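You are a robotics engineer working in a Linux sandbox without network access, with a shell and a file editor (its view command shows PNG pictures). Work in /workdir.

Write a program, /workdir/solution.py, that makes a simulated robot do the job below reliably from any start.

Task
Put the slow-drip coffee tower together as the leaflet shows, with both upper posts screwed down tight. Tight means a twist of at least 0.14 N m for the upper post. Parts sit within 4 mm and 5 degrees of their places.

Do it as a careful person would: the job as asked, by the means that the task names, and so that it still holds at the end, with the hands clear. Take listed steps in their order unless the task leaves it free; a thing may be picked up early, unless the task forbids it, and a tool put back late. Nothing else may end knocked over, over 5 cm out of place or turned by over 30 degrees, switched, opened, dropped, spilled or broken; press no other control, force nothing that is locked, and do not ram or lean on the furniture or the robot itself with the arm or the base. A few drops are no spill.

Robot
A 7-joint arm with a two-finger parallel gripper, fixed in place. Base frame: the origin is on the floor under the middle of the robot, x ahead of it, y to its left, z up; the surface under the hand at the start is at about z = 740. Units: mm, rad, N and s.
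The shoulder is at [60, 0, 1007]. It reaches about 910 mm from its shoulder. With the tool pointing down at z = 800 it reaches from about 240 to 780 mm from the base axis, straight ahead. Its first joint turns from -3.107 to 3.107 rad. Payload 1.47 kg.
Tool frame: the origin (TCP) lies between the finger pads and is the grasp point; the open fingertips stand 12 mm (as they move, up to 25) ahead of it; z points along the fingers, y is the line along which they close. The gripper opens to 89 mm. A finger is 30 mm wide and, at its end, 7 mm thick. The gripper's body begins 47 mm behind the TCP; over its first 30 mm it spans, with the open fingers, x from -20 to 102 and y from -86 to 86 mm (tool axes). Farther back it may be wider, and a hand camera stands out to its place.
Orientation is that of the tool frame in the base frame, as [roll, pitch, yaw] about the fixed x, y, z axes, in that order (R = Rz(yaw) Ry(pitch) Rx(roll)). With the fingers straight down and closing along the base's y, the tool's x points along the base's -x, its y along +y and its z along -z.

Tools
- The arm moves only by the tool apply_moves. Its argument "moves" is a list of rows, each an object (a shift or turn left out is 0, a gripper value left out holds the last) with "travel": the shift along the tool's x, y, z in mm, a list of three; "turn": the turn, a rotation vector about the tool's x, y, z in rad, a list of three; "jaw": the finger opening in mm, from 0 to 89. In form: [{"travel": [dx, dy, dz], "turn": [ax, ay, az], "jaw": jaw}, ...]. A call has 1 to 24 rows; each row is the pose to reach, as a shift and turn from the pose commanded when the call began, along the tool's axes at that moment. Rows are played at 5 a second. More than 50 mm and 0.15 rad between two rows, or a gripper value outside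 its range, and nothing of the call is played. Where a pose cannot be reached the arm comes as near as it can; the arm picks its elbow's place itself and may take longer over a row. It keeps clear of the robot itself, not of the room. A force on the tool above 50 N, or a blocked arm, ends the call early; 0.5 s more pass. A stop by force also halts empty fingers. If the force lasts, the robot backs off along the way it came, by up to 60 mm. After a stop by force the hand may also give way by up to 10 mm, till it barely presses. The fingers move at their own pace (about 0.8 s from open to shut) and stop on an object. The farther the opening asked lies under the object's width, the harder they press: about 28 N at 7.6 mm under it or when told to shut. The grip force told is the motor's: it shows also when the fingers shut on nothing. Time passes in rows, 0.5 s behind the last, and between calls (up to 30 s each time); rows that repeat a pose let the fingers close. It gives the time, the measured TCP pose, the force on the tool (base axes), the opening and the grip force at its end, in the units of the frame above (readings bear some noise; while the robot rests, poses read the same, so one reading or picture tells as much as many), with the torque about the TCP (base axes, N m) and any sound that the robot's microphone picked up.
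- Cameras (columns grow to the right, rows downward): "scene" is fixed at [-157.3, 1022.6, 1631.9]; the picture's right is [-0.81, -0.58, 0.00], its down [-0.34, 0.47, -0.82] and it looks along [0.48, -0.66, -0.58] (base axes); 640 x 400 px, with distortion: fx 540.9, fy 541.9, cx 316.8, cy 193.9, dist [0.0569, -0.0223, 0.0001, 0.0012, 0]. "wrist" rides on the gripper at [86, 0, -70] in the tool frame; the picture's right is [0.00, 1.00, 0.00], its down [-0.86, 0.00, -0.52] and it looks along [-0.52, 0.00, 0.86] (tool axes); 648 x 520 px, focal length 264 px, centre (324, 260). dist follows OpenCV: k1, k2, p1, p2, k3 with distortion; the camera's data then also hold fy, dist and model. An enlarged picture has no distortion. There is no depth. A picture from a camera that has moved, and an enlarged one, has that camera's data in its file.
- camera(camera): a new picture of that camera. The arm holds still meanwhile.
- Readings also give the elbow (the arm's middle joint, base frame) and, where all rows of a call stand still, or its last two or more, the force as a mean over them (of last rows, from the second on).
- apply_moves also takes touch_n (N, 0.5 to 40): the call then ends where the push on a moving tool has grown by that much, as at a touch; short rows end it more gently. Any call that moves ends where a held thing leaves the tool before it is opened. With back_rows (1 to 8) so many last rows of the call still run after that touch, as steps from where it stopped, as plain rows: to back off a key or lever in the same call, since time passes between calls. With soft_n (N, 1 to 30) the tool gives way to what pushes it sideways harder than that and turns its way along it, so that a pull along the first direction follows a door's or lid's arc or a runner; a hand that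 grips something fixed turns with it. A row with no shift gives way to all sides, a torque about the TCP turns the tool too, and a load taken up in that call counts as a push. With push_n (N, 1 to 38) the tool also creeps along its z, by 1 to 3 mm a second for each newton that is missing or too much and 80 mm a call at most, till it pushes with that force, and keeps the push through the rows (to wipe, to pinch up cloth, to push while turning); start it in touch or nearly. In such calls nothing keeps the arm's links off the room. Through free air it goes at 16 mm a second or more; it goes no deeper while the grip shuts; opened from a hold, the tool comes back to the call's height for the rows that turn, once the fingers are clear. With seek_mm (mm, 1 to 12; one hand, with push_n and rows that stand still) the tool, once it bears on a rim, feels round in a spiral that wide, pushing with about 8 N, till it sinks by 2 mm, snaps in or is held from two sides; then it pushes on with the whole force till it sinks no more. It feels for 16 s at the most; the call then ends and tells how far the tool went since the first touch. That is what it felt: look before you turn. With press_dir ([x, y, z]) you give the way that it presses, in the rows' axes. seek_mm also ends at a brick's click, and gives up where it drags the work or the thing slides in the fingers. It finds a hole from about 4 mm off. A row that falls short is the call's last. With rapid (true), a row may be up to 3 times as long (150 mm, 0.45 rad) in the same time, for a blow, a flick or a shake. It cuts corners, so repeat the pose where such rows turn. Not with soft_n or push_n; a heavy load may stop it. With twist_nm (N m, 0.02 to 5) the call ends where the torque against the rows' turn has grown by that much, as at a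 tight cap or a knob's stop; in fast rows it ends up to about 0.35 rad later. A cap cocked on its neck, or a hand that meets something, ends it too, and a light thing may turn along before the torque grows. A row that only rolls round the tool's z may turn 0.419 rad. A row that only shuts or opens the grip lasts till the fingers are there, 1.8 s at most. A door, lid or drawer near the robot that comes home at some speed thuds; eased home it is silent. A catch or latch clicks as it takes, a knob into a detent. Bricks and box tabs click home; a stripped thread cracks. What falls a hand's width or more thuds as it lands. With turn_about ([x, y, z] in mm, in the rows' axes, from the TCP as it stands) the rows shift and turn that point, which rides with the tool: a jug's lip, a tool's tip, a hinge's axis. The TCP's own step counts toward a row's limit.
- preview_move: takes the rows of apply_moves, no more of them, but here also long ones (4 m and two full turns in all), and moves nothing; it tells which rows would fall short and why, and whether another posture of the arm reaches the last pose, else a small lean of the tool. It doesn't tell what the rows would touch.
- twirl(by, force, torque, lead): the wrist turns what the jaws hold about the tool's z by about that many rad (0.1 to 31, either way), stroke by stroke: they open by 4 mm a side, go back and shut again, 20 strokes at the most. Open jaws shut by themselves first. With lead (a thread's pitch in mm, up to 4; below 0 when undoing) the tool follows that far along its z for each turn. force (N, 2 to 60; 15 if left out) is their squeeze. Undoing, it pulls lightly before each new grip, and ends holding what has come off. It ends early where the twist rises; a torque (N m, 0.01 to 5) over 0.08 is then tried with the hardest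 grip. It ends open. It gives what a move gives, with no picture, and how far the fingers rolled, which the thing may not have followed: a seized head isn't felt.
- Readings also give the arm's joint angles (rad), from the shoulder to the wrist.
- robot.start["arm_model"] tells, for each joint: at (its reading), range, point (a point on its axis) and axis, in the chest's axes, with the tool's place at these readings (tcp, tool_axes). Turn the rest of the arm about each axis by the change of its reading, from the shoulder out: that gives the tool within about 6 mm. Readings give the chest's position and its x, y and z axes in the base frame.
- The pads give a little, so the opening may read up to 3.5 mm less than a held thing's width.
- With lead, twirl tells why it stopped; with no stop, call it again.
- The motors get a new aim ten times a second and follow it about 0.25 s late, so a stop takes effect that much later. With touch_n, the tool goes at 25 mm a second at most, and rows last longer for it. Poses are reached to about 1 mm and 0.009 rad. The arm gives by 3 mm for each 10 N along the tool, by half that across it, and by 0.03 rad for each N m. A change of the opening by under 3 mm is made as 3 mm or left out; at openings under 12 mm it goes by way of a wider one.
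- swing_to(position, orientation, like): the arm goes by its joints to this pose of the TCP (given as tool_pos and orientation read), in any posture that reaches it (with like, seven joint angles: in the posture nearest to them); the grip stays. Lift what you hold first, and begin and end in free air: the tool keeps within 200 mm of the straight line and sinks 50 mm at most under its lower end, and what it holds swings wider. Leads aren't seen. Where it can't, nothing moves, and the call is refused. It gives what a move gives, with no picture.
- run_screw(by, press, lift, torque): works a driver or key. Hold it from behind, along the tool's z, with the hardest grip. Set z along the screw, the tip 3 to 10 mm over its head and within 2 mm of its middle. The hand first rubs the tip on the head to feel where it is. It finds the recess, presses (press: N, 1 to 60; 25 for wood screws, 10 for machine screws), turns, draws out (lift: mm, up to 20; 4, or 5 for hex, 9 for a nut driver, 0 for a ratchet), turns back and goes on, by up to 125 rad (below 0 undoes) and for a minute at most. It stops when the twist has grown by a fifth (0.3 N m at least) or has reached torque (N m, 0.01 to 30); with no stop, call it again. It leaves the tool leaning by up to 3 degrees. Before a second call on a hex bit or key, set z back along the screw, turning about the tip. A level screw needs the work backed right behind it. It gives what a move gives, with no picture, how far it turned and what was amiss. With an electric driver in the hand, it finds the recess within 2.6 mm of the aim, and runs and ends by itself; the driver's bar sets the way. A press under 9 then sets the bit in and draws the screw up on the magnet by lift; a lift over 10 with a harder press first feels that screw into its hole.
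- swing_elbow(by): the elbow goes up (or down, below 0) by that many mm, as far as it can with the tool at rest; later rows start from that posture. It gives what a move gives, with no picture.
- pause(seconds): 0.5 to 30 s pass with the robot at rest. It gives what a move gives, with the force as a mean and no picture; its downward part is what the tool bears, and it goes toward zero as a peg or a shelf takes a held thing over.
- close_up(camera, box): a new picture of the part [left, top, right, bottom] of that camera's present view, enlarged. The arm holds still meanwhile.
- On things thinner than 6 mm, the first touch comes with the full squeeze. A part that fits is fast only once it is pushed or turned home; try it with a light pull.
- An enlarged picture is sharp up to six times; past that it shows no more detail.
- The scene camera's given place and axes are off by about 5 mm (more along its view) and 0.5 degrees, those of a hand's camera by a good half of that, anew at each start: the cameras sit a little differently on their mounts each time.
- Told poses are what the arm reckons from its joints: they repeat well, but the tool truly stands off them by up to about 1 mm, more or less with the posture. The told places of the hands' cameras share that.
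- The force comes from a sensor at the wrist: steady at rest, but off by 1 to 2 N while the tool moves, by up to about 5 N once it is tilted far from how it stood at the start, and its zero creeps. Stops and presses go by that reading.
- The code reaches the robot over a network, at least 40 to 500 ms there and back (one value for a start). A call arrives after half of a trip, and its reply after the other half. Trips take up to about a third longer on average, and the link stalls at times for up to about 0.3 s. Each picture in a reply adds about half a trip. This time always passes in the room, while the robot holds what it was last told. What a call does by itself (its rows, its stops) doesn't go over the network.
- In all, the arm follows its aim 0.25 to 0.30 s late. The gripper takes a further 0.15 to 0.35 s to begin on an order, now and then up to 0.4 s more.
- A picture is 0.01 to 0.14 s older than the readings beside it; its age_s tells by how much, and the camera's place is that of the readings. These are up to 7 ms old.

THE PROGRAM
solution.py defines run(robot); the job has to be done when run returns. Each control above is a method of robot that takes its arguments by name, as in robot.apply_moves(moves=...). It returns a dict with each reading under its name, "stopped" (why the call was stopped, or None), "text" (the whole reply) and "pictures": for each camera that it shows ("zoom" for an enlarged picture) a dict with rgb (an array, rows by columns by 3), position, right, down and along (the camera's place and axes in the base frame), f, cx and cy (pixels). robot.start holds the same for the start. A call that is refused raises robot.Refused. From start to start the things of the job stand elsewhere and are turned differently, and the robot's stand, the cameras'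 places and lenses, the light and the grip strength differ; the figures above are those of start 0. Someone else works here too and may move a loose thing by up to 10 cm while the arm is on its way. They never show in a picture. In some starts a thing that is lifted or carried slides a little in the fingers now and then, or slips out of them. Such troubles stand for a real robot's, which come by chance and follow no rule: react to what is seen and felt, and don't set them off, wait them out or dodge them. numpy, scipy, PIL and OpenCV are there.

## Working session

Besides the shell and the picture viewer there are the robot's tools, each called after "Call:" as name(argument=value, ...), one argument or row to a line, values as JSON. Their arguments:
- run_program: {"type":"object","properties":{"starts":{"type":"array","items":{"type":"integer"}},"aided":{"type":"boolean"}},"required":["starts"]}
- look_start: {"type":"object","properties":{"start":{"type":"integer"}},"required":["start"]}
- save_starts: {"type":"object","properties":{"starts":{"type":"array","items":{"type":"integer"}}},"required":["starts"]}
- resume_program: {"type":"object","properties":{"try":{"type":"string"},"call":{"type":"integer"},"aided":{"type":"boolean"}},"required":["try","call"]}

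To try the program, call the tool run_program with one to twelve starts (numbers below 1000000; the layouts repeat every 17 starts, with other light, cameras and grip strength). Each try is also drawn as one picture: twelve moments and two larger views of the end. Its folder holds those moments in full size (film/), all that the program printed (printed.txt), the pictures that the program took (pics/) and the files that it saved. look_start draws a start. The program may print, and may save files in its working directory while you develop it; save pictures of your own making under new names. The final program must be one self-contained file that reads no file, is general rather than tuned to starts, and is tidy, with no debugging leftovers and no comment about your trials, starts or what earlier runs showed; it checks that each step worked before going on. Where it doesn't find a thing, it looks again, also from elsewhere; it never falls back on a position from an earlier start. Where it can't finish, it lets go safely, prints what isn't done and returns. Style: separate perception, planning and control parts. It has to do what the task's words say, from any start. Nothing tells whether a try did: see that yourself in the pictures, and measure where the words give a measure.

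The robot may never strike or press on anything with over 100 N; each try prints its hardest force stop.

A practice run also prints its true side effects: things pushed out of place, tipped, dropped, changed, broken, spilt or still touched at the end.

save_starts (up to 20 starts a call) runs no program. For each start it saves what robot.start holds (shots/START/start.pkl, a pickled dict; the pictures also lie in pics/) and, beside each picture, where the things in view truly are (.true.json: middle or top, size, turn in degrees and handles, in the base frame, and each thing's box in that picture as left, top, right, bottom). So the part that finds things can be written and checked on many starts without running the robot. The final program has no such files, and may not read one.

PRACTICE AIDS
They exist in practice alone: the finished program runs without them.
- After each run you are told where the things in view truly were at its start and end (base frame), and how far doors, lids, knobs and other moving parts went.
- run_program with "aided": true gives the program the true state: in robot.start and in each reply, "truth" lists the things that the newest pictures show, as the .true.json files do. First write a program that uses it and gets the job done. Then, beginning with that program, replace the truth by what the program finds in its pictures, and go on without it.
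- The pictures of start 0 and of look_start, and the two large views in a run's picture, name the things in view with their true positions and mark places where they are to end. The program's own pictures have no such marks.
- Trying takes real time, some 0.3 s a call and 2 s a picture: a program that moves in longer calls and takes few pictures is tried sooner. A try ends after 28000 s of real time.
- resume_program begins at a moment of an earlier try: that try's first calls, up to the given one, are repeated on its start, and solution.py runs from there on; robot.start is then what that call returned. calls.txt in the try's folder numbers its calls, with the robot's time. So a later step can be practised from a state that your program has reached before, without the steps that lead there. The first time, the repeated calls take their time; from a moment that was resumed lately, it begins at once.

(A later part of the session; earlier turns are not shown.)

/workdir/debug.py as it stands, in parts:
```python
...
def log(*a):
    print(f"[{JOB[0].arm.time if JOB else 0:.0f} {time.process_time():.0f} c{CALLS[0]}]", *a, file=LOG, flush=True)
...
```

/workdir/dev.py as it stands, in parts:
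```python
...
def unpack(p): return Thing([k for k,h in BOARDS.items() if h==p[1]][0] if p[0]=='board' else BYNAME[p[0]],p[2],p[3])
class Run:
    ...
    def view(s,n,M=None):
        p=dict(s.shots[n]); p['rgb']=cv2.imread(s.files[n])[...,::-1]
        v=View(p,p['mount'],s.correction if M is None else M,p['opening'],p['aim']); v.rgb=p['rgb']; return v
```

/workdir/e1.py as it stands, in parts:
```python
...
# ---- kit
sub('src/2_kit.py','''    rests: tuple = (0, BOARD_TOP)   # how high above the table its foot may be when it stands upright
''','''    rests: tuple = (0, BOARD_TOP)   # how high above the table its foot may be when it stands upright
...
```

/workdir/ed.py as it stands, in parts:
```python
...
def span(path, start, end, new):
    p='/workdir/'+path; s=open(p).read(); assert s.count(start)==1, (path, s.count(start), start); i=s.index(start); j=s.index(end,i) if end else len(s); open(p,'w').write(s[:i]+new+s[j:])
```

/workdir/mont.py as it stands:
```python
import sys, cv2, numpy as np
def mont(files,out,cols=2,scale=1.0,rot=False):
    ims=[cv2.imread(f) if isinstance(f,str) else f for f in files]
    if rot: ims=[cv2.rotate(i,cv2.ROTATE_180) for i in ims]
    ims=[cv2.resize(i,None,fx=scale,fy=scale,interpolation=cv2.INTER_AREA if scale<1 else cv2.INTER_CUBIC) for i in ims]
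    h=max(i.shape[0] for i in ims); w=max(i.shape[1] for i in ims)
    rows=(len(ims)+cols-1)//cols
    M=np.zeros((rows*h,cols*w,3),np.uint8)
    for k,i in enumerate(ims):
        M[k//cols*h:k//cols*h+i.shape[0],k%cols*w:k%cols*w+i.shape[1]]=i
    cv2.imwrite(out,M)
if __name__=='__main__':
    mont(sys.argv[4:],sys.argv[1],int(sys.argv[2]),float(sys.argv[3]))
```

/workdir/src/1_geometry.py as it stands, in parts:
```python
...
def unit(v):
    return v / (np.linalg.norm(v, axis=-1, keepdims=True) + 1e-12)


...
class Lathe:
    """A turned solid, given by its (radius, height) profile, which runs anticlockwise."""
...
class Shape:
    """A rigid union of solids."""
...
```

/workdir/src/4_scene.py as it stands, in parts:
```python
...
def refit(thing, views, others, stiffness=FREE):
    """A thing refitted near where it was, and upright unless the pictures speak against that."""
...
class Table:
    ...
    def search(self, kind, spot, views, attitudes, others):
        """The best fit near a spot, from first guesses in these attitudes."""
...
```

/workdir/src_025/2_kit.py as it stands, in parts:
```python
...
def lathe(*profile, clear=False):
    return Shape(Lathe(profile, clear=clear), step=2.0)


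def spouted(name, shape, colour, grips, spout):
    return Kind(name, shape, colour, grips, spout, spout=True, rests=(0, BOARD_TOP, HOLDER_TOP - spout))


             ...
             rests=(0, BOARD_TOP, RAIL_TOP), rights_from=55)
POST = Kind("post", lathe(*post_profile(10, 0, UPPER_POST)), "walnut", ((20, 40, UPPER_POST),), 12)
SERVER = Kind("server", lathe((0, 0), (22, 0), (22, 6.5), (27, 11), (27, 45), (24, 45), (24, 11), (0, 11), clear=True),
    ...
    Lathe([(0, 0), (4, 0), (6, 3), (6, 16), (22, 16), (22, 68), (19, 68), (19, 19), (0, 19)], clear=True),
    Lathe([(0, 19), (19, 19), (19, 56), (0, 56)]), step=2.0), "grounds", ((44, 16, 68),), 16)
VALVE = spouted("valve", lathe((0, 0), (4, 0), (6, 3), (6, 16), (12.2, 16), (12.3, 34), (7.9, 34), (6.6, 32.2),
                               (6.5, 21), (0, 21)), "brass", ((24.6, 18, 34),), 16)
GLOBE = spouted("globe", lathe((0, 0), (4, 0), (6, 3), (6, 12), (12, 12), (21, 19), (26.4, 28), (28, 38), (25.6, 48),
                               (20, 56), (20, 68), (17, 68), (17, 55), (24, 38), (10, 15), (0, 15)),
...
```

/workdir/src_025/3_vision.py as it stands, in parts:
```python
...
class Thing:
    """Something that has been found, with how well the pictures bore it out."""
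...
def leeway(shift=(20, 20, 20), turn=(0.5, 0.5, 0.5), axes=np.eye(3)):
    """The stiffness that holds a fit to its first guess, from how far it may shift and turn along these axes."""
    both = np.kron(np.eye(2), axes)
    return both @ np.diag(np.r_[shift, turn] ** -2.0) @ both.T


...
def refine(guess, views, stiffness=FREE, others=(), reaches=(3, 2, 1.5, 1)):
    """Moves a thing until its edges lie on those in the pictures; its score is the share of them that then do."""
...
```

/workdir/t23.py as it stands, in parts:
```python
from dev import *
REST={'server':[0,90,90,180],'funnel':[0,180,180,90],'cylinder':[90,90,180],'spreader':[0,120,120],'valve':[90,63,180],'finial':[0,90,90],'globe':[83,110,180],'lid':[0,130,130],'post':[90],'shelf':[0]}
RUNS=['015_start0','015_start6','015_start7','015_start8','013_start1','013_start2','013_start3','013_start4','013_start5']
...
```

View /workdir/tmp/a.png

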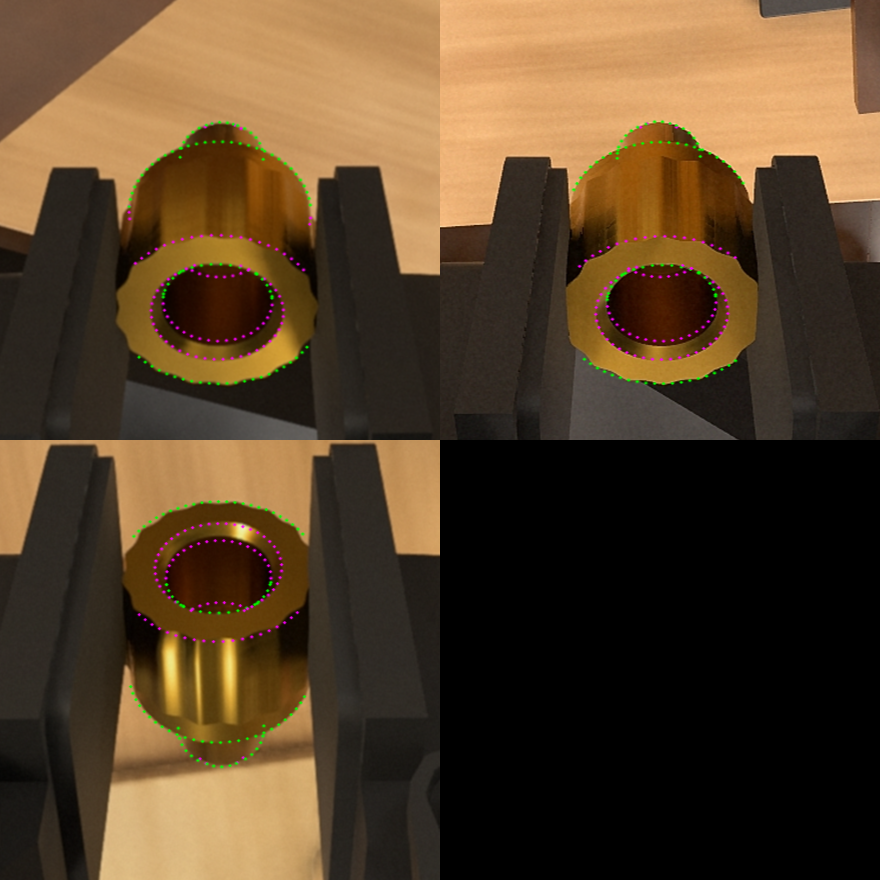

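```bash
cd /workdir && cat > t66.py <<'E'
from dev import *
C=[];M=[]
for s in range(236,248):
    r=Run(f'027_start{s}'); prev=None
    for kind,nums,t,oth in r.fits:
        if kind=='hand' and t[0]=='valve' and prev!='hand': C.append((r.view(nums[0]),oth[0][2]))
        if kind=='measure' and t[0]=='valve' and t[2][2,3]<800 and t[2][2,2]>.99 and len(M)<8: M.append(([r.view(n) for n in nums],t[2],[unpack(o) for o in oth],r.table.height))
        prev=kind
print(len(C),len(M))
def test(R=12.3,rs=6,rc=7.9,zc=32.2,rb=6.6,top=34,z0=16):
    K=spouted('valve',lathe((0,0),(rs-2,0),(rs,3),(rs,z0),(R,z0),(R,top),(rc,top),(rb,zc),(rb,21),(0,21)),'brass',VALVE.grips,16); o=[]
    for v,f in C:
        h=Thing(K,f); ax=v.tool[:3,:3]; ray=unit(h.middle-v.eye)
        snug=leeway((0.7,0.5,0.05),(0.005,0.02,0.005),np.c_[np.cross(ax[:,1],ray),ax[:,1],ray]); a=refine(h,[v],snug,(),(3,2,1,.7)); b=refine(a,[v],leeway((5,0.5,5),(0.005,0.2,0.005),ax),(),(3,2,1.5,1,.7))
        o.append((a.score,b.score,(b.middle-h.middle)@ray,b.score-a.score))
    m=[refit(Thing(K,f),vs,ot) for vs,f,ot,_ in M]
    o=np.array(o); print(dict(R=R,rs=rs,rc=rc,zc=zc,rb=rb,top=top,z0=z0),o.mean(0).round(3)*[100,100,1,100],'sd',o[:,2].std().round(2),'maxgain',o[:,3].max().round(2),'meas',np.mean([t.score for t in m]).round(3))
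test()
for R in (12.1,12.0,11.9,11.8): test(R)
for k in (dict(rs=5.8),dict(rc=8.1),dict(rc=7.7),dict(zc=31.5),dict(zc=32.6),dict(rb=6.4),dict(rb=6.8),dict(top=33.6),dict(z0=16.4),dict(z0=15.6)): test(12.0,**k)
E
python3 t66.py | sed "s/'//g"
```

```text
24 8
{R: 12.3, rs: 6, rc: 7.9, zc: 32.2, rb: 6.6, top: 34, z0: 16} [65.2  77.    2.45 11.8 ] sd 0.62 maxgain 0.21 meas 0.637
{R: 12.1, rs: 6, rc: 7.9, zc: 32.2, rb: 6.6, top: 34, z0: 16} [71.4 78.6  1.5  7.2] sd 0.62 maxgain 0.18 meas 0.71
{R: 12.0, rs: 6, rc: 7.9, zc: 32.2, rb: 6.6, top: 34, z0: 16} [73.8  78.6   1.02  4.8 ] sd 0.61 maxgain 0.14 meas 0.731
{R: 11.9, rs: 6, rc: 7.9, zc: 32.2, rb: 6.6, top: 34, z0: 16} [74.8  78.2   0.56  3.3 ] sd 0.57 maxgain 0.1 meas 0.746
{R: 11.8, rs: 6, rc: 7.9, zc: 32.2, rb: 6.6, top: 34, z0: 16} [74.3  77.1   0.09  2.9 ] sd 0.54 maxgain 0.08 meas 0.752
{R: 12.0, rs: 5.8, rc: 7.9, zc: 32.2, rb: 6.6, top: 34, z0: 16} [74.1  79.3   0.89  5.2 ] sd 0.63 maxgain 0.17 meas 0.73
{R: 12.0, rs: 6, rc: 8.1, zc: 32.2, rb: 6.6, top: 34, z0: 16} [70.9  76.9   1.27  6.1 ] sd 0.59 maxgain 0.14 meas 0.706
{R: 12.0, rs: 6, rc: 7.7, zc: 32.2, rb: 6.6, top: 34, z0: 16} [73.7  78.7   0.91  5.  ] sd 0.62 maxgain 0.16 meas 0.737
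{R: 12.0, rs: 6, rc: 7.9, zc: 31.5, rb: 6.6, top: 34, z0: 16} [72.6  79.    1.15  6.4 ] sd 0.61 maxgain 0.16 meas 0.728
{R: 12.0, rs: 6, rc: 7.9, zc: 32.6, rb: 6.6, top: 34, z0: 16} [75.3  80.5   0.99  5.2 ] sd 0.62 maxgain 0.16 meas 0.74
{R: 12.0, rs: 6, rc: 7.9, zc: 32.2, rb: 6.4, top: 34, z0: 16} [72.8  77.6   0.99  4.8 ] sd 0.61 maxgain 0.14 meas 0.727
{R: 12.0, rs: 6, rc: 7.9, zc: 32.2, rb: 6.8, top: 34, z0: 16} [72.2  78.5   1.15  6.2 ] sd 0.61 maxgain 0.17 meas 0.718
{R: 12.0, rs: 6, rc: 7.9, zc: 32.2, rb: 6.6, top: 33.6, z0: 16} [75.8  79.4   0.11  3.5 ] sd 0.59 maxgain 0.09 meas 0.739
{R: 12.0, rs: 6, rc: 7.9, zc: 32.2, rb: 6.6, top: 34, z0: 16.4} [71.6  75.3   0.61  3.7 ] sd 0.52 maxgain 0.1 meas 0.729
{R: 12.0, rs: 6, rc: 7.9, zc: 32.2, rb: 6.6, top: 34, z0: 15.6} [73.   80.7   1.55  7.7 ] sd 0.63 maxgain 0.21 meas 0.722
```

```bash
cd /workdir && cat > tmp/e.py <<'E'
from ed import *
span('src/2_kit.py','VALVE = spouted(','GLOBE = spouted(','''VALVE = spouted("valve", lathe((0, 0), (4, 0), (5.8, 3), (5.8, 16), (11.85, 16), (11.85, 34), (7.8, 34), (6.55, 32.6),
                               (6.5, 21), (0, 21)), "brass", ((24.6, 18, 34),), 16)
''')
E
PYTHONPATH=. python3 tmp/e.py; cat > t67.py <<'E'
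from dev import *
from collections import defaultdict
O=defaultdict(list)
for s in range(236,248):
    r=Run(f'027_start{s}'); prev=None
    for kind,nums,t,oth in r.fits:
        if kind=='hand' and prev!='hand':
            v=r.view(nums[0]); h=unpack(oth[0]); ax=v.tool[:3,:3]; ray=unit(h.middle-v.eye)
            snug=leeway((0.7,0.5,0.05),(0.005,0.02,0.005),np.c_[np.cross(ax[:,1],ray),ax[:,1],ray]); a=refine(h,[v],snug,(),(3,2,1,.7)); b=refine(a,[v],leeway((5,0.5,5),(0.005,0.2,0.005),ax),(),(3,2,1.5,1,.7))
            O[t[0]].append((a.score,b.score,(b.middle-h.middle)@ray,b.score-a.score,*((a.middle-h.middle)@ax)[:2]))
        prev=kind
for k,o in O.items(): o=np.array(o); print(f'{k:9s}',len(o),o.mean(0),'sd',o[:,2].std().round(2),'maxgain',o[:,3].max().round(2))
E
python3 t67.py; sed -n '/^\[4[0-9][0-9] /p' runs/027_start242/log.txt | sed 's/  */ /g' | cut -c1-250 | head -20
```

```text
server    24 [ 0.61  0.63 -0.22  0.02 -0.03  0.05] sd 0.51 maxgain 0.08
funnel    24 [0.79 0.81 0.24 0.02 0.05 0.13] sd 0.44 maxgain 0.11
cylinder  25 [ 0.67  0.76  0.89  0.09 -0.12  0.18] sd 0.47 maxgain 0.18
shelf     24 [ 0.7   0.78  0.17  0.08 -0.01  0.06] sd 0.57 maxgain 0.46
post      24 [ 0.59  0.7   0.59  0.11 -0.19  0.02] sd 0.33 maxgain 0.38
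spreader  24 [ 0.78  0.81  0.42  0.02 -0.07  0.18] sd 0.45 maxgain 0.07
valve     24 [ 0.78  0.81 -0.02  0.03  0.1   0.1 ] sd 0.62 maxgain 0.11
finial    25 [0.77 0.8  0.26 0.03 0.04 0.13] sd 0.46 maxgain 0.08
globe     25 [0.76 0.79 0.26 0.03 0.14 0.1 ] sd 0.47 maxgain 0.14
lid       24 [0.8  0.81 0.17 0.01 0.05 0.09] sd 0.46 maxgain 0.06
[402 80 c215] measure post [59, 60] d [-0.42 0.04 -0.91] [0. 0. 0.] score 0.73
[410 80 c218] taken 20.0
[416 81 c222] carried 241 left 97 z 884 6s
[422 82 c227] measure base [61, 62] d [0.33 0.08 0.29] [ 0. -0. -0.2] score 0.46
[422 82 c228] hand 63 d [-0.85 -0.63 0.42] [ 0.1 0.6 -0. ] score 0.71
[427 82 c231] hand 64 d [-0.5 0.69 0.21] [0. 0.1 0. ] score 0.72
[432 82 c234] lower from [ 0.05 -0.11 18.56] to [ 0.15 0.19 10.36] calls 2 20.0
[449 82 c235] NOTE: None ['the tool went since the first touch: [-4.0, -6.3, -0.2]'] [-2.8, 2.2, 4.8] [411.6, 240.4, 901.9] 20.0
[449 82 c235] SEEK 10.0 to [-4.55 -6.71 3.26] 20.0
[455 82 c238] TROUBLE a post does not sit right [413.5 238.2 984.4] 31.7
[472 86 c249] review 2 views 66-69 base [483.82 321.02 740.14] mount [-0.98 2.25 -4.98] missing []
[472 86 c249] new post [411.8 240.6 886.1] tilt 0.0 score 0.00
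[472 86 c249] gone post [410.8 240.9 886.8] tilt 0.0 score 0.00
```

```bash
cd /workdir && sed -i 's/((20, 40, UPPER_POST),), 12)/((20, 40, UPPER_POST),), 13)/' src/2_kit.py && python3 - <<'E'
s=open('t66.py').read().replace("'valve'","'cylinder'")
a=s.index('def test'); b=s.index('    for v,f in C')
s=s[:a]+'''def test(**k):
    R,rs,ri,top,z0,zg,rg,zb=(dict(R=22,rs=6,ri=19,top=68,z0=16,zg=56,rg=19,zb=19)|k).values(); o=[]
    K=spouted("cylinder", Shape(Lathe([(0, 0), (4, 0), (rs, 3), (rs, z0), (R, z0), (R, top), (ri, top), (ri, zb), (0, zb)], clear=True),Lathe([(0, zb), (rg, zb), (rg, zg), (0, zg)]), step=2.0), "grounds", ((44, 16, 68),), 16)
'''+s[b:s.index('test()\n')].replace('dict(R=R,rs=rs,rc=rc,zc=zc,rb=rb,top=top,z0=z0)','k')+'''test()
for k in (dict(R=21.8),dict(R=21.6),dict(ri=18.7),dict(ri=19.3),dict(ri=20),dict(rg=18.7),dict(rg=18.4),dict(top=67.5),dict(zg=55.5),dict(zg=56.5),dict(zb=20)): test(**k)
'''
open('t68.py','w').write(s)
E
python3 t68.py; grep -A8 "take cylinder" runs/027_start236/log.txt | grep " hand" | cut -c1-60
```

```text
25 8
{} [67.3  75.9   0.89  8.6 ] sd 0.47 maxgain 0.18 meas 0.766
{'R': 21.8} [68.2  73.4   0.61  5.2 ] sd 0.46 maxgain 0.15 meas 0.754
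{'R': 21.6} [66.3  69.8   0.48  3.6 ] sd 0.44 maxgain 0.12 meas 0.683
{'ri': 18.7} [66.3  71.7   0.63  5.4 ] sd 0.49 maxgain 0.15 meas 0.751
{'ri': 19.3} [61.7 73.2  1.3 11.6] sd 0.46 maxgain 0.21 meas 0.698
{'ri': 20} [53.7  63.2   1.42  9.4 ] sd 0.65 maxgain 0.17 meas 0.615
{'rg': 18.7} [70.3 75.6  0.6  5.3] sd 0.49 maxgain 0.18 meas 0.802
{'rg': 18.4} [66.8  70.6   0.46  3.8 ] sd 0.52 maxgain 0.12 meas 0.753
{'top': 67.5} [68.3  71.2   0.27  2.9 ] sd 0.51 maxgain 0.07 meas 0.747
{'zg': 55.5} [71.6  78.1   0.65  6.5 ] sd 0.48 maxgain 0.2 meas 0.79
{'zg': 56.5} [64.2  70.1   0.82  5.9 ] sd 0.48 maxgain 0.13 meas 0.731
{'zb': 20} [67.6  72.9   0.65  5.3 ] sd 0.49 maxgain 0.16 meas 0.775
[472 118 c253]     hand 62 d [0.34 0.18 0.28] [ 0.  -0.2 -0.
[983 157 c426]     hand 100 d [-0.01  0.99  0.  ] [ 0. -0.  
[996 157 c431]     hand 101 d [-0.06 -0.12 -0.07] [-0.  -0.1
[1043 161 c458]     hand 107 d [-0.08  0.43 -0.06] [ 0. -0. 
[1047 161 c461]     hand 108 d [-0.15  0.19 -0.13] [-0. -0. 
```

```bash
cd /workdir && sed -i '/^for k in (dict(R=21.8)/c\for k in (dict(rg=18.8,zg=55.7),dict(rg=18.8,zg=55.5)): test(**k)' t68.py && python3 t68.py; grep -oh "heard: [a-z ,]*" runs/02[3-7]_*/log.txt | sort | uniq -c; grep -h "NOTE.*twist\|NOTE.*roll" runs/027_start236/log.txt | cut -c1-420
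```

```text
25 8
{} [67.3  75.9   0.89  8.6 ] sd 0.47 maxgain 0.18 meas 0.766
{'rg': 18.8, 'zg': 55.7} [72.   77.1   0.54  5.1 ] sd 0.48 maxgain 0.17 meas 0.807
{'rg': 18.8, 'zg': 55.5} [72.   76.2   0.42  4.2 ] sd 0.48 maxgain 0.13 meas 0.806
      1 heard: crash
      6 heard: thud
      1 heard: thud, thud
      1 heard: thud, thud, thud
[685 127 c348]   NOTE: None ['fingers rolled: 18.326', 'strokes: 7'] [-0.1, 0.0, 0.1] [366.4, 318.3, 900.2] 29.6
[737 127 c349]   NOTE: the twist at the wrist rose to the torque asked for ['fingers rolled: 7.208', 'strokes: 6'] [-0.1, -0.2, 0.1] [366.1, 318.7, 898.0] 30.4
[866 131 c393]   NOTE: None ['fingers rolled: 18.675', 'strokes: 7'] [-0.1, -0.4, 0.3] [425.2, 526.8, 900.3] 29.6
[912 131 c394]   NOTE: the twist at the wrist rose to the torque asked for ['fingers rolled: 7.575', 'strokes: 5'] [-0.1, -0.1, 0.2] [424.9, 527.0, 899.3] 30.4
```

```bash
cd /workdir && sed -i 's/Lathe(\[(0, 19), (19, 19), (19, 56), (0, 56)\])/Lathe([(0, 19), (18.8, 19), (18.8, 55.6), (0, 55.6)])/' src/2_kit.py && grep -h "fingers rolled" runs/0*/log.txt | sed 's/.*NOTE: //; s/\[.*//' | sort | uniq -c; cat src/1_geometry.py | sed -n '1,22p;105,234p'; sed -n 1,150p src/3_vision.py
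```

```text
      4 
    220 None 
      1 it turns too hard, or the strokes slip, at about 0.18 N m 
      1 the arm has no room for the strokes 
    205 the twist at the wrist rose to the torque asked for 
      5 the wrist has no room to roll 
"""Assembles the slow-drip coffee tower.

Sections: geometry, the kit, perception, planning, control, the job.
Units are mm, rad and N. A pose is a 4 x 4 matrix, in the base frame unless said otherwise.
"""
from collections import Counter
from contextlib import suppress
from dataclasses import dataclass
from functools import cache, cached_property
from itertools import product

import cv2
import numpy as np
from scipy.spatial.transform import Rotation

# ======================================================================================
# Geometry
# ======================================================================================

X, Y, UP = np.eye(3)


def circle(radius, z, step):
    """Points on a circle round the z axis, with the direction outward and the tangent at each."""
    angles = np.linspace(0, 2 * np.pi, max(10, int(2 * np.pi * radius / step)), endpoint=False)
    outward = np.c_[np.cos(angles), np.sin(angles), 0 * angles]
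    return radius * outward + z * UP, outward, np.cross(UP, outward)


class Lathe:
    """A turned solid, given by its (radius, height) profile, which runs anticlockwise."""

    CELL, MARGIN, CREASE = 0.25, 12.0, np.radians(35)

    def __init__(self, profile, at=(0, 0, 0), clear=False):
        self.profile, self.at, self.clear = np.array(profile, float), np.array(at, float), clear
        self.ahead = np.roll(self.profile, -1, 0)
        self.normals = unit(self.ahead - self.profile)[:, ::-1] * [1, -1]
        self.low = np.array([0, self.profile[:, 1].min() - self.MARGIN])
        self.high = self.profile.max(0) + self.MARGIN
        cells = lattice(*(np.arange(a, b + self.CELL, self.CELL) for a, b in zip(self.low, self.high)))
        distance, inside = np.full(len(cells), np.inf), np.zeros(len(cells), bool)
        for a, b in zip(self.profile, self.ahead):
            if a[0] or b[0]:
                t = np.clip((cells - a) @ (b - a) / ((b - a) @ (b - a)), 0, 1)
                distance = np.minimum(distance, np.linalg.norm(cells - a - t[:, None] * (b - a), axis=1))
                if a[1] != b[1]:
                    t = (cells[:, 1] + 1e-6 - a[1]) / (b[1] - a[1])
                    inside ^= (t >= 0) & (t < 1) & (cells[:, 0] < a[0] + t * (b[0] - a[0]))
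        self.table = np.where(inside, -distance, distance).reshape(len(np.unique(cells[:, 0])), -1)

    def distance(self, points):
        """Signed distance from the surface."""
        local = points - self.at
        radius, z = np.hypot(local[..., 0], local[..., 1]), local[..., 2]
        near_radius, near_z = np.minimum(radius, self.high[0]), np.clip(z, self.low[1], self.high[1])
        cell = (near_radius / self.CELL + 0.5).astype(int), ((near_z - self.low[1]) / self.CELL + 0.5).astype(int)
        return self.table[cell] + 0.8 * np.hypot(radius - near_radius, z - near_z)

    def surface(self, step):
        rings = [a + t * (b - a) for a, b in zip(self.profile, self.ahead) if a[0] or b[0]
                 for t in spread(0, 1, step / np.linalg.norm(b - a))[:-1]]
        return np.vstack([circle(radius, z, step)[0] for radius, z in rings]) + self.at

    def edges(self, eye, step):
        """Contours and creases as seen from the eye: points, tangents, and whether each is a contour."""
        eye = eye - self.at
        found = []
        for (radius, z), (next_radius, next_z), before, after in zip(
                self.profile, self.ahead, np.roll(self.normals, 1, 0), self.normals):
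            if radius == 0:
                continue
            points, outward, tangents = circle(radius, z, step)
            sight = np.c_[outward @ eye - radius, np.full(len(points), eye[2] - z)]
            contour = (sight @ before) * (sight @ after) < 0
            keep = contour | (before @ after < np.cos(self.CREASE))
            found.append((points[keep], tangents[keep], contour[keep]))
            if abs(after[0]) < 1e-6:
                continue
            cosine = (radius - after[1] * (eye[2] - z) / after[0]) / (np.hypot(*eye[:2]) + 1e-9)
            for side in (-1, 1) if abs(cosine) < 1 else ():
                out = level(heading(eye) + side * np.arccos(cosine))
                start, run = radius * out + z * UP, (next_radius - radius) * out + (next_z - z) * UP
                count = int(np.ceil(np.linalg.norm(np.cross(run, unit(eye - start))) / step))
                t = (np.arange(count)[:, None] + 0.5) / max(count, 1)
                found.append((start + t * run, np.tile(unit(run), (count, 1)), np.ones(count, bool)))
        points, tangents, contour = map(np.concatenate, zip(*found))
        return points + self.at, tangents, contour


class Block:
    """A box between two corners; its top face may show round holes, given as (x, y, radius)."""

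    clear = False

    def __init__(self, low, high, holes=()):
        self.low, self.high, self.holes = np.array(low, float), np.array(high, float), holes

    def distance(self, points):
        beyond = np.maximum(self.low - points, points - self.high)
        return np.linalg.norm(np.maximum(beyond, 0), axis=-1) + np.minimum(beyond.max(-1), 0)

    def surface(self, step):
        points = lattice(*(spread(a, b, step) for a, b in zip(self.low, self.high)))
        return points[((points == self.low) | (points == self.high)).any(1)]

    def edges(self, eye, step):
        found = []
        facing = eye < self.low, eye > self.high
        for along, first, second in product(range(3), range(2), range(2)):
            i, j = (along + 1) % 3, (along + 2) % 3
            if facing[first][i] or facing[second][j]:
                values = spread(self.low[along], self.high[along], 2 * step)[1:-1]
                points = np.zeros((len(values), 3))
                points[:, along] = values
                points[:, i], points[:, j] = (self.low, self.high)[first][i], (self.low, self.high)[second][j]
                contour = np.full(len(values), facing[first][i] != facing[second][j])
                found.append((points, np.tile(np.eye(3)[along], (len(values), 1)), contour))
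        for x, y, radius in self.holes:
            points, _, tangents = circle(radius, self.high[2], step / 2)
            found.append((points + [x, y, 0], tangents, np.ones(len(points), bool)))
        return tuple(map(np.concatenate, zip(*found)))


class Shape:
    """A rigid union of solids."""

    def __init__(self, *solids, step=3.0):
        self.solids = solids
        self.pieces = [solid.surface(step) for solid in solids]
        self.points = np.vstack(self.pieces)
        self.middle = (self.points.min(0) + self.points.max(0)) / 2
        self.radius = np.linalg.norm(self.points - self.middle, axis=1).max()

    def distance(self, points):
        return np.min([solid.distance(points) for solid in self.solids], 0)

    def hides(self, points, eye, glass_too=False):
        """Which points have one of the solids between them and the eye."""
        rays = unit(eye - points)
        nearest = np.maximum(((self.middle - points) * rays).sum(1) - self.radius, 0)
        steps = np.r_[0.8, 1.6, np.arange(2.8, min(2 * self.radius, 130), 2.5)]
        samples = points[:, None] + (nearest[:, None] + steps)[..., None] * rays[:, None]
        hidden = np.zeros(len(points), bool)
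        for solid in self.solids:
            if glass_too or not solid.clear:
                hidden |= solid.distance(samples).min(1) < -0.25
        return hidden

    def edges(self, eye, step):
        """The edges that show from the eye: points, tangents, and how plainly each should show."""
        points, tangents, contour = map(np.concatenate, zip(*(s.edges(eye, step) for s in self.solids)))


# ======================================================================================
# Perception: pictures, and fitting shapes to them
# ======================================================================================

GLIMPSED, FOUND, PLAINLY_FOUND, BEYOND_DOUBT = 0.28, 0.40, 0.55, 0.62   # scores of a fit
OPPONENTS = np.float32([[0, 1.5, 0], [1, -1.5, -1], [0, 0, 1]]) / 2    # light to brightness, redness, blueness
COLOURS = {                                                             # the ranges of those three, beside the table's
    "wood": [(-0.55, 0.5), (-0.17, 0.2), (-0.15, 0.1)], "glass": [(-0.5, 0.5), (-0.3, 0.2), (-0.15, 0.12)],
    "white": [(0.05, 2), (-0.45, -0.1), (0.13, 0.45)], "steel": [(-0.6, 2), (-0.45, -0.08), (0.14, 0.45)],
    "slate": [(-2, -0.45), (-0.42, -0.1), (0.18, 0.45)], "grounds": [(-1.5, -0.35), (-0.15, 0.08), (0.06, 0.26)],
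    "walnut": [(-1.5, -0.3), (0.03, 0.33), (-0.08, 0.2)], "teal": [(-2, 0.3), (-2, -0.33), (0, 0.6)],
    "brass": [(-2, 2), (-0.4, 0.7), (-2, -0.2)]}


@dataclass(eq=False)
class Thing:
    """Something that has been found, with how well the pictures bore it out."""

    kind: Kind
    frame: np.ndarray
    score: float = 0.0

    @property
    def middle(self):
        return apply(self.frame, self.kind.shape.middle)

    @property
    def axis(self):
        return self.frame[:3, 2]

    @property
    def footing(self):
        """The spot under the middle, as high as the lowest point."""
        return np.r_[self.middle[:2], self.points[:, 2].min()]

    @property
    def is_faint(self):
        return self.score < (PLAINLY_FOUND if self.axis[2] > 0.99 else BEYOND_DOUBT)

    @property
    def points(self):
        return apply(self.frame, self.kind.shape.points)

    @property
    def probes(self):
        """A few points on the upper half."""
        points = self.points[::len(self.kind.shape.points) // 80]
        return points[points[:, 2] >= np.median(points[:, 2])]

    @property
    def pieces(self):
        return [apply(self.frame, piece[::3]) for piece in self.kind.shape.pieces]

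    def turned(self, turn):
        """The thing turned about its middle."""
        return Thing(self.kind, pose(self.middle, turn) @ shifted(self.frame, -self.middle))

    def distance(self, points):
        return self.kind.shape.distance(apply(inverse(self.frame), points))

    def hides(self, points, eye, glass_too=False):
        local, eye = apply(inverse(self.frame), points), apply(inverse(self.frame), eye)
        shape, hidden = self.kind.shape, np.zeros(len(points), bool)
        rays, offsets = unit(eye - local), shape.middle - local
        passing = (np.linalg.norm(np.cross(offsets, rays), axis=1) < shape.radius) & (
            (offsets * rays).sum(1) > -shape.radius)
        if passing.any():
            hidden[passing] = shape.hides(local[passing], eye, glass_too)
        return hidden


def ranked(things):
    return sorted(things, key=lambda thing: -thing.score)


def best_of(things, favourite=None, by=0.0):
    """The thing with the best score; a favourite has to be beaten by so much."""
    return max(things, key=lambda thing: thing.score + by * (thing is favourite))


def camera_pose(picture):
    left, _, right = np.linalg.svd(np.c_[picture["right"], picture["down"], picture["along"]])
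    return pose(picture["position"], left @ right)


def sample(image, pixels):
    pixels = pixels.astype(np.float32)
    return cv2.remap(image, pixels[..., 0], pixels[..., 1], cv2.INTER_LINEAR, borderMode=cv2.BORDER_REPLICATE)


class Sight:
    """Where things fall in a picture of the hand camera, and which of them show."""

    def __init__(self, frame, focal, centre, size, tool, opening):
        self.focal, self.centre, self.size, self.tool, self.opening = focal, centre, size, tool, opening
        self.stand_at(frame)

    def stand_at(self, frame):
        self.frame, self.eye = frame, frame[:3, 3]
        self.unmasked = np.ones(self.size[::-1], np.uint8)
        for block in finger_blocks(self.opening) + body_blocks(self.opening)[:2]:
            self.paint_out(self.unmasked, apply(self.tool, lattice(*zip(block.low - 0.8, block.high + 0.8))))

    def paint_out(self, image, points):
        cv2.fillConvexPoly(image, cv2.convexHull(self.project(points).astype(np.int32)), 0)

    def mask(self, thing):
        for piece in thing.pieces:
            self.paint_out(self.unmasked, thing.middle + 1.05 * (piece - thing.middle))

    def depth(self, points):
        return (points - self.eye) @ self.frame[:3, 2]

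    def project(self, points):
        local = (points - self.eye) @ self.frame[:3, :3]
        return self.centre + self.focal * local[..., :2] / np.maximum(local[..., 2:], 5)

    def cells(self, pixels):
        """Row and column indices, kept inside the picture."""
        whole = np.clip(pixels + 0.5, 0, self.size - 1).astype(int)
        return whole[..., 1], whole[..., 0]

    def shows(self, points, others=()):
        pixels = self.project(points)
        shown = ((pixels > 4) & (pixels < self.size - 5)).all(-1) & (self.unmasked[self.cells(pixels)] > 0)
        for other in others:
            shown[shown] = ~other.hides(points[shown], self.eye)
        return shown

    def outline(self, thing, count, others=()):
        """About so many points on the thing's edges that should show: points, tangents and weights."""
        shape = thing.kind.shape
        step = max(8 * shape.radius / count, 2.5 * self.depth(thing.middle) / self.focal)
        points, tangents, weights = shape.edges(apply(inverse(thing.frame), self.eye), step)
        points, tangents = apply(thing.frame, points), tangents @ thing.frame[:3, :3].T
        shown = self.shows(points, others)
        return points[shown], tangents[shown], weights[shown]


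class View(Sight):
    """A picture from the hand camera; scale is its pixels per mm at the spot that it was aimed at."""

    def __init__(self, picture, mount, correction, opening, aim):
        self.told, self.aim, self.tints = camera_pose(picture), aim, {}
        self.light = cv2.GaussianBlur((picture["rgb"].astype(np.float32) + 20) ** 2, (0, 0), 0.8)
        super().__init__(self.told @ correction, picture["f"], np.array([picture["cx"], picture["cy"]]) - 0.5,
                         np.array(self.light.shape[1::-1]), self.told @ inverse(mount), opening)
        self.scale = self.focal / self.depth(aim)
```

```bash
cd /workdir && f=$(grep -l "turns too hard" runs/0*/log.txt); echo $f; grep -B3 -A6 "turns too hard" $f | sed 's/  */ /g' | cut -c1-220; grep -l "no room for the strokes\|no room to roll" runs/0*/log.txt; grep -h "fingers rolled" runs/0*/log.txt | grep "NOTE: \[\|NOTE:  " | cut -c1-200 | head -4;  grep -h "fingers rolled" runs/0*/log.txt | grep -v NOTE | cut -c1-200 | head -4
```

```text
runs/020_start113/log.txt
[610 64 c272] lower from [ 0.72 0.21 18.59] to [-0.58 -0.29 4.39] calls 2 19.2
[616 64 c275] seated True d [-2.85 -1.15 0.01] [ 0. 0. -0.] score 0.67
[686 64 c279] NOTE: None ['fingers rolled: 18.326', 'strokes: 7'] [-0.6, 0.0, -0.1] [477.8, 218.5, 900.2] 29.5
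[756 64 c280] NOTE: it turns too hard, or the strokes slip, at about 0.18 N m ['fingers rolled: 11.502', 'strokes: 8'] [-0.3, 0.0, 0.4] [476.9, 217.7, 900.0] 29.5
[819 64 c281] NOTE: the twist at the wrist rose to the torque asked for ['fingers rolled: 4.381', 'strokes: 8'] [-0.5, -0.3, 0.7] [475.7, 220.6, 901.1] 30.0
[832 65 c289] measure post [75, 76] d [-0.92 0.22 -0.59] [ 0. 0. -0.] score 0.79
[832 65 c289] STEP cylinder -45.0
[832 74 c289] take cylinder [ 515.6 -138.6 773.9] tilt 79.6 score 0.61 costs 2.9 1.6 1.1 foot [-44.68 0. 33.79] ax [ 0.97 0. -0.26]
[854 75 c296] measure cylinder [77, 78] d [-0.21 -0.25 -0.42] [-0.2 -0.1 0.4] score 0.74
[861 75 c299] taken 42.4
runs/020_start108/log.txt
runs/024_start210/log.txt
runs/026_start227/log.txt
[462 99]   twirl {'by': 31.0, 'force': 15.0, 'torque': 0.22, 'lead': 1.25} {'stopped': None, 'text': 'time_s: 462.3\ntool_pos: [426.0, 23.9, 905.7]\norientation: [3.138, 0.003, 2.718]\nwrist_force: [0
[516 99]   twirl {'by': 31.0, 'force': 15.0, 'torque': 0.22, 'lead': 1.25} {'stopped': 'the twist at the wrist rose to the torque asked for', 'text': 'time_s: 516.4\ntool_pos: [426.3, 23.4, 903.7]\nor
[621 101]   twirl {'by': 31.0, 'force': 15.0, 'torque': 0.22, 'lead': 1.25} {'stopped': None, 'text': 'time_s: 621.3\ntool_pos: [617.7, 124.4, 900.4]\norientation: [3.14, -0.012, -2.655]\nwrist_force:
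[673 102]   twirl {'by': 31.0, 'force': 15.0, 'torque': 0.22, 'lead': 1.25} {'stopped': 'the twist at the wrist rose to the torque asked for', 'text': 'time_s: 673.4\ntool_pos: [618.4, 124.5, 898.7]\n
```

```bash
cd /workdir && for f in runs/024_start210 runs/026_start227 runs/027_start244; do echo $f; grep -A1 "fingers rolled" $f/log.txt | grep -v "^--" | sed 's/  */ /g' | cut -c1-170; done; python3 - <<'E'
import glob,re
for f in sorted(glob.glob('runs/02[3-7]_*/log.txt')):
    o=[];t=0;s=0
    for l in open(f):
        m=re.search(r"NOTE: (.*?) \['fingers rolled: ([\d.]+)', 'strokes: (\d+)",l)
        if m:
            t+=float(m[2]); s+=int(m[3])
            if 'twist' in m[1]: o.append(f'{t:.0f}/{s}'); t=s=0
    print(f[-11:-8],*o,end='; ')
E
```

```text
runs/024_start210
[613 98 c258] NOTE: None ['fingers rolled: 18.326', 'strokes: 7'] [0.0, 0.6, -0.6] [375.3, 384.6, 900.6] 29.2
[657 98 c259] NOTE: the twist at the wrist rose to the torque asked for ['fingers rolled: 6.772', 'strokes: 5'] [0.1, 0.7, -0.3] [375.2, 385.7, 899.4] 29.6
[669 98 c267] measure post [72, 73] d [-0.24 0.31 -0.38] [-0. 0. -0.] score 0.77
[798 103 c300] NOTE: None ['fingers rolled: 17.488', 'strokes: 7'] [-0.3, 0.4, -0.7] [535.4, 532.2, 902.5] 30.0
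[801 103 c301] NOTE: the wrist has no room to roll ['fingers rolled: 0.0', 'strokes: 0'] [1.8, 2.7, -0.9] [532.8, 530.6, 902.6] 19.6
[803 103 c302] NOTE: the wrist has no room to roll ['fingers rolled: 0.0', 'strokes: 0'] [1.7, 2.5, -0.7] [532.8, 530.6, 902.6] 19.6
[805 103 c303] NOTE: the wrist has no room to roll ['fingers rolled: 0.0', 'strokes: 0'] [2.2, 2.8, -0.7] [532.8, 530.6, 902.7] 19.6
[866 103 c304] NOTE: None ['fingers rolled: 7.383', 'strokes: 8'] [-0.1, 0.5, -0.2] [533.2, 530.6, 903.0] 29.2
[916 103 c305] NOTE: the twist at the wrist rose to the torque asked for ['fingers rolled: 1.257', 'strokes: 8'] [0.0, 0.3, -0.5] [532.9, 529.8, 902.4] 29.6
[931 103 c314] measure post [81, 82] d [-0.89 -1.69 -0.67] [-0. 0. -0.] score 0.79
runs/026_start227
[678 103 c272] NOTE: None ['fingers rolled: 18.326', 'strokes: 7'] [0.2, -0.6, 0.4] [375.6, 384.9, 901.6] 29.6
[730 103 c273] NOTE: the twist at the wrist rose to the torque asked for ['fingers rolled: 7.243', 'strokes: 6'] [0.2, -0.3, 0.1] [375.1, 384.5, 900.3] 29.6
[745 103 c283] measure post [72, 73] d [-0.26 0.05 -0.28] [-0. 0. 0.] score 0.80
[881 108 c316] NOTE: None ['fingers rolled: 7.418', 'strokes: 9'] [-0.1, -0.7, -0.3] [534.5, 531.1, 903.5] 29.6
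[941 108 c317] NOTE: None ['fingers rolled: 7.714', 'strokes: 8'] [0.2, -1.1, -0.3] [533.5, 531.0, 902.3] 29.6
[1002 108 c318] NOTE: None ['fingers rolled: 5.934', 'strokes: 9'] [0.6, -1.0, 0.2] [534.9, 530.8, 902.6] 30.0
[1052 108 c319] NOTE: the arm has no room for the strokes ['fingers rolled: 4.555', 'strokes: 8'] [7.8, 6.5, -0.2] [532.9, 531.4, 901.6] 20.0
[1071 108 c320] NOTE: the twist at the wrist rose to the torque asked for ['fingers rolled: 0.454', 'strokes: 2'] [0.6, -1.0, -0.2] [531.1, 532.8, 901.5] 30.4
[1084 109 c327] measure post [81, 82] d [-0.22 -1.39 -0.24] [0. 0. 0.] score 0.74
runs/027_start244
[556 103 c257] NOTE: None ['fingers rolled: 18.326', 'strokes: 7'] [-0.6, 0.0, -0.1] [375.8, 385.4, 901.1] 29.1
[600 103 c258] NOTE: the twist at the wrist rose to the torque asked for ['fingers rolled: 6.754', 'strokes: 5'] [-0.3, -0.3, -0.1] [375.6, 385.3, 900.2] 29.7
[613 103 c268] measure post [72, 73] d [ 0.3 0.47 -0.06] [-0. 0. -0.] score 0.79
[735 108 c301] NOTE: None ['fingers rolled: 17.506', 'strokes: 7'] [-0.5, -0.5, -0.1] [534.8, 531.2, 904.0] 30.0
[782 108 c302] NOTE: the twist at the wrist rose to the torque asked for ['fingers rolled: 7.627', 'strokes: 5'] [-0.4, -0.6, 0.3] [533.0, 529.9, 902.8] 29.1
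[792 109 c309] measure post [81, 82] d [-2.05 -1.7 -0.03] [-0. 0. -0.] score 0.77
102 25/12 25/12; 109 25/12 25/12; 115 25/12 25/12; 116 25/11 25/12; 117 25/12 25/12; 118 30/16 25/12; 120 25/12 25/12; 121 25/12 25/12; 123 26/13 25/12; 125 25/12 25/12; 129 25/12 25/12; 130 25/12 33/15; 200 25/12 25/13; 201 25/12 25/12; 202 30/15 25/12; 203 25/12 25/12; 204 25/11 25/12; 205 26/13 30/16; 206 29/17 25/12; 207 25/12 25/12; 208 25/12 25/12; 209; 210 25/12 26/23; 211 25/12 25/12; 212 25/12 25/12; 213 25/12 25/12; 214 25/13 26/13; 215 25/13 25/13; 216 25/11 25/12; 217 24/11 25/12; 218 25/11 25/12; 219 38/24 25/13; 220 29/17 25/12; 221 25/11 25/12; 222 31/15 25/13; 223 26/12 25/12; 224 25/12 24/11; 225 25/12 25/12; 226 30/15 25/12; 227 26/13 26/36; 228 25/12 29/18; 229 25/12 25/12; 230 26/12 24/11; 231 25/12 25/12; 232 25/12 25/12; 233 25/11 25/12; 234; 235 26/12 25/12; 236 26/13 26/12; 237 31/17 29/17; 238 25/11 26/14; 239 28/16 25/12; 240 25/12 26/12; 241 25/11 25/12; 242 26/12 25/12; 243 28/14 25/12; 244 25/12 25/12; 245 25/12 25/12; 246 27/15 25/12; 247 25/12 24/12; 
```

```bash
cd /workdir && cat build.py && python3 build.py && wc -l solution.py && awk 'length>120' solution.py | head && grep -n -i -E "debug|truth|open\(|imwrite|pickle|trial|start [0-9]" solution.py | head -20
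```

```text
import glob,sys
s=''.join(open(f).read() for f in sorted(glob.glob('/workdir/src/[0-9]_*.py')))
for extra in sys.argv[1:]: s+=open(extra).read()
open('/workdir/solution.py','w').write(s); print(len(s.splitlines()),'lines')
2326 lines
2326 solution.py
```

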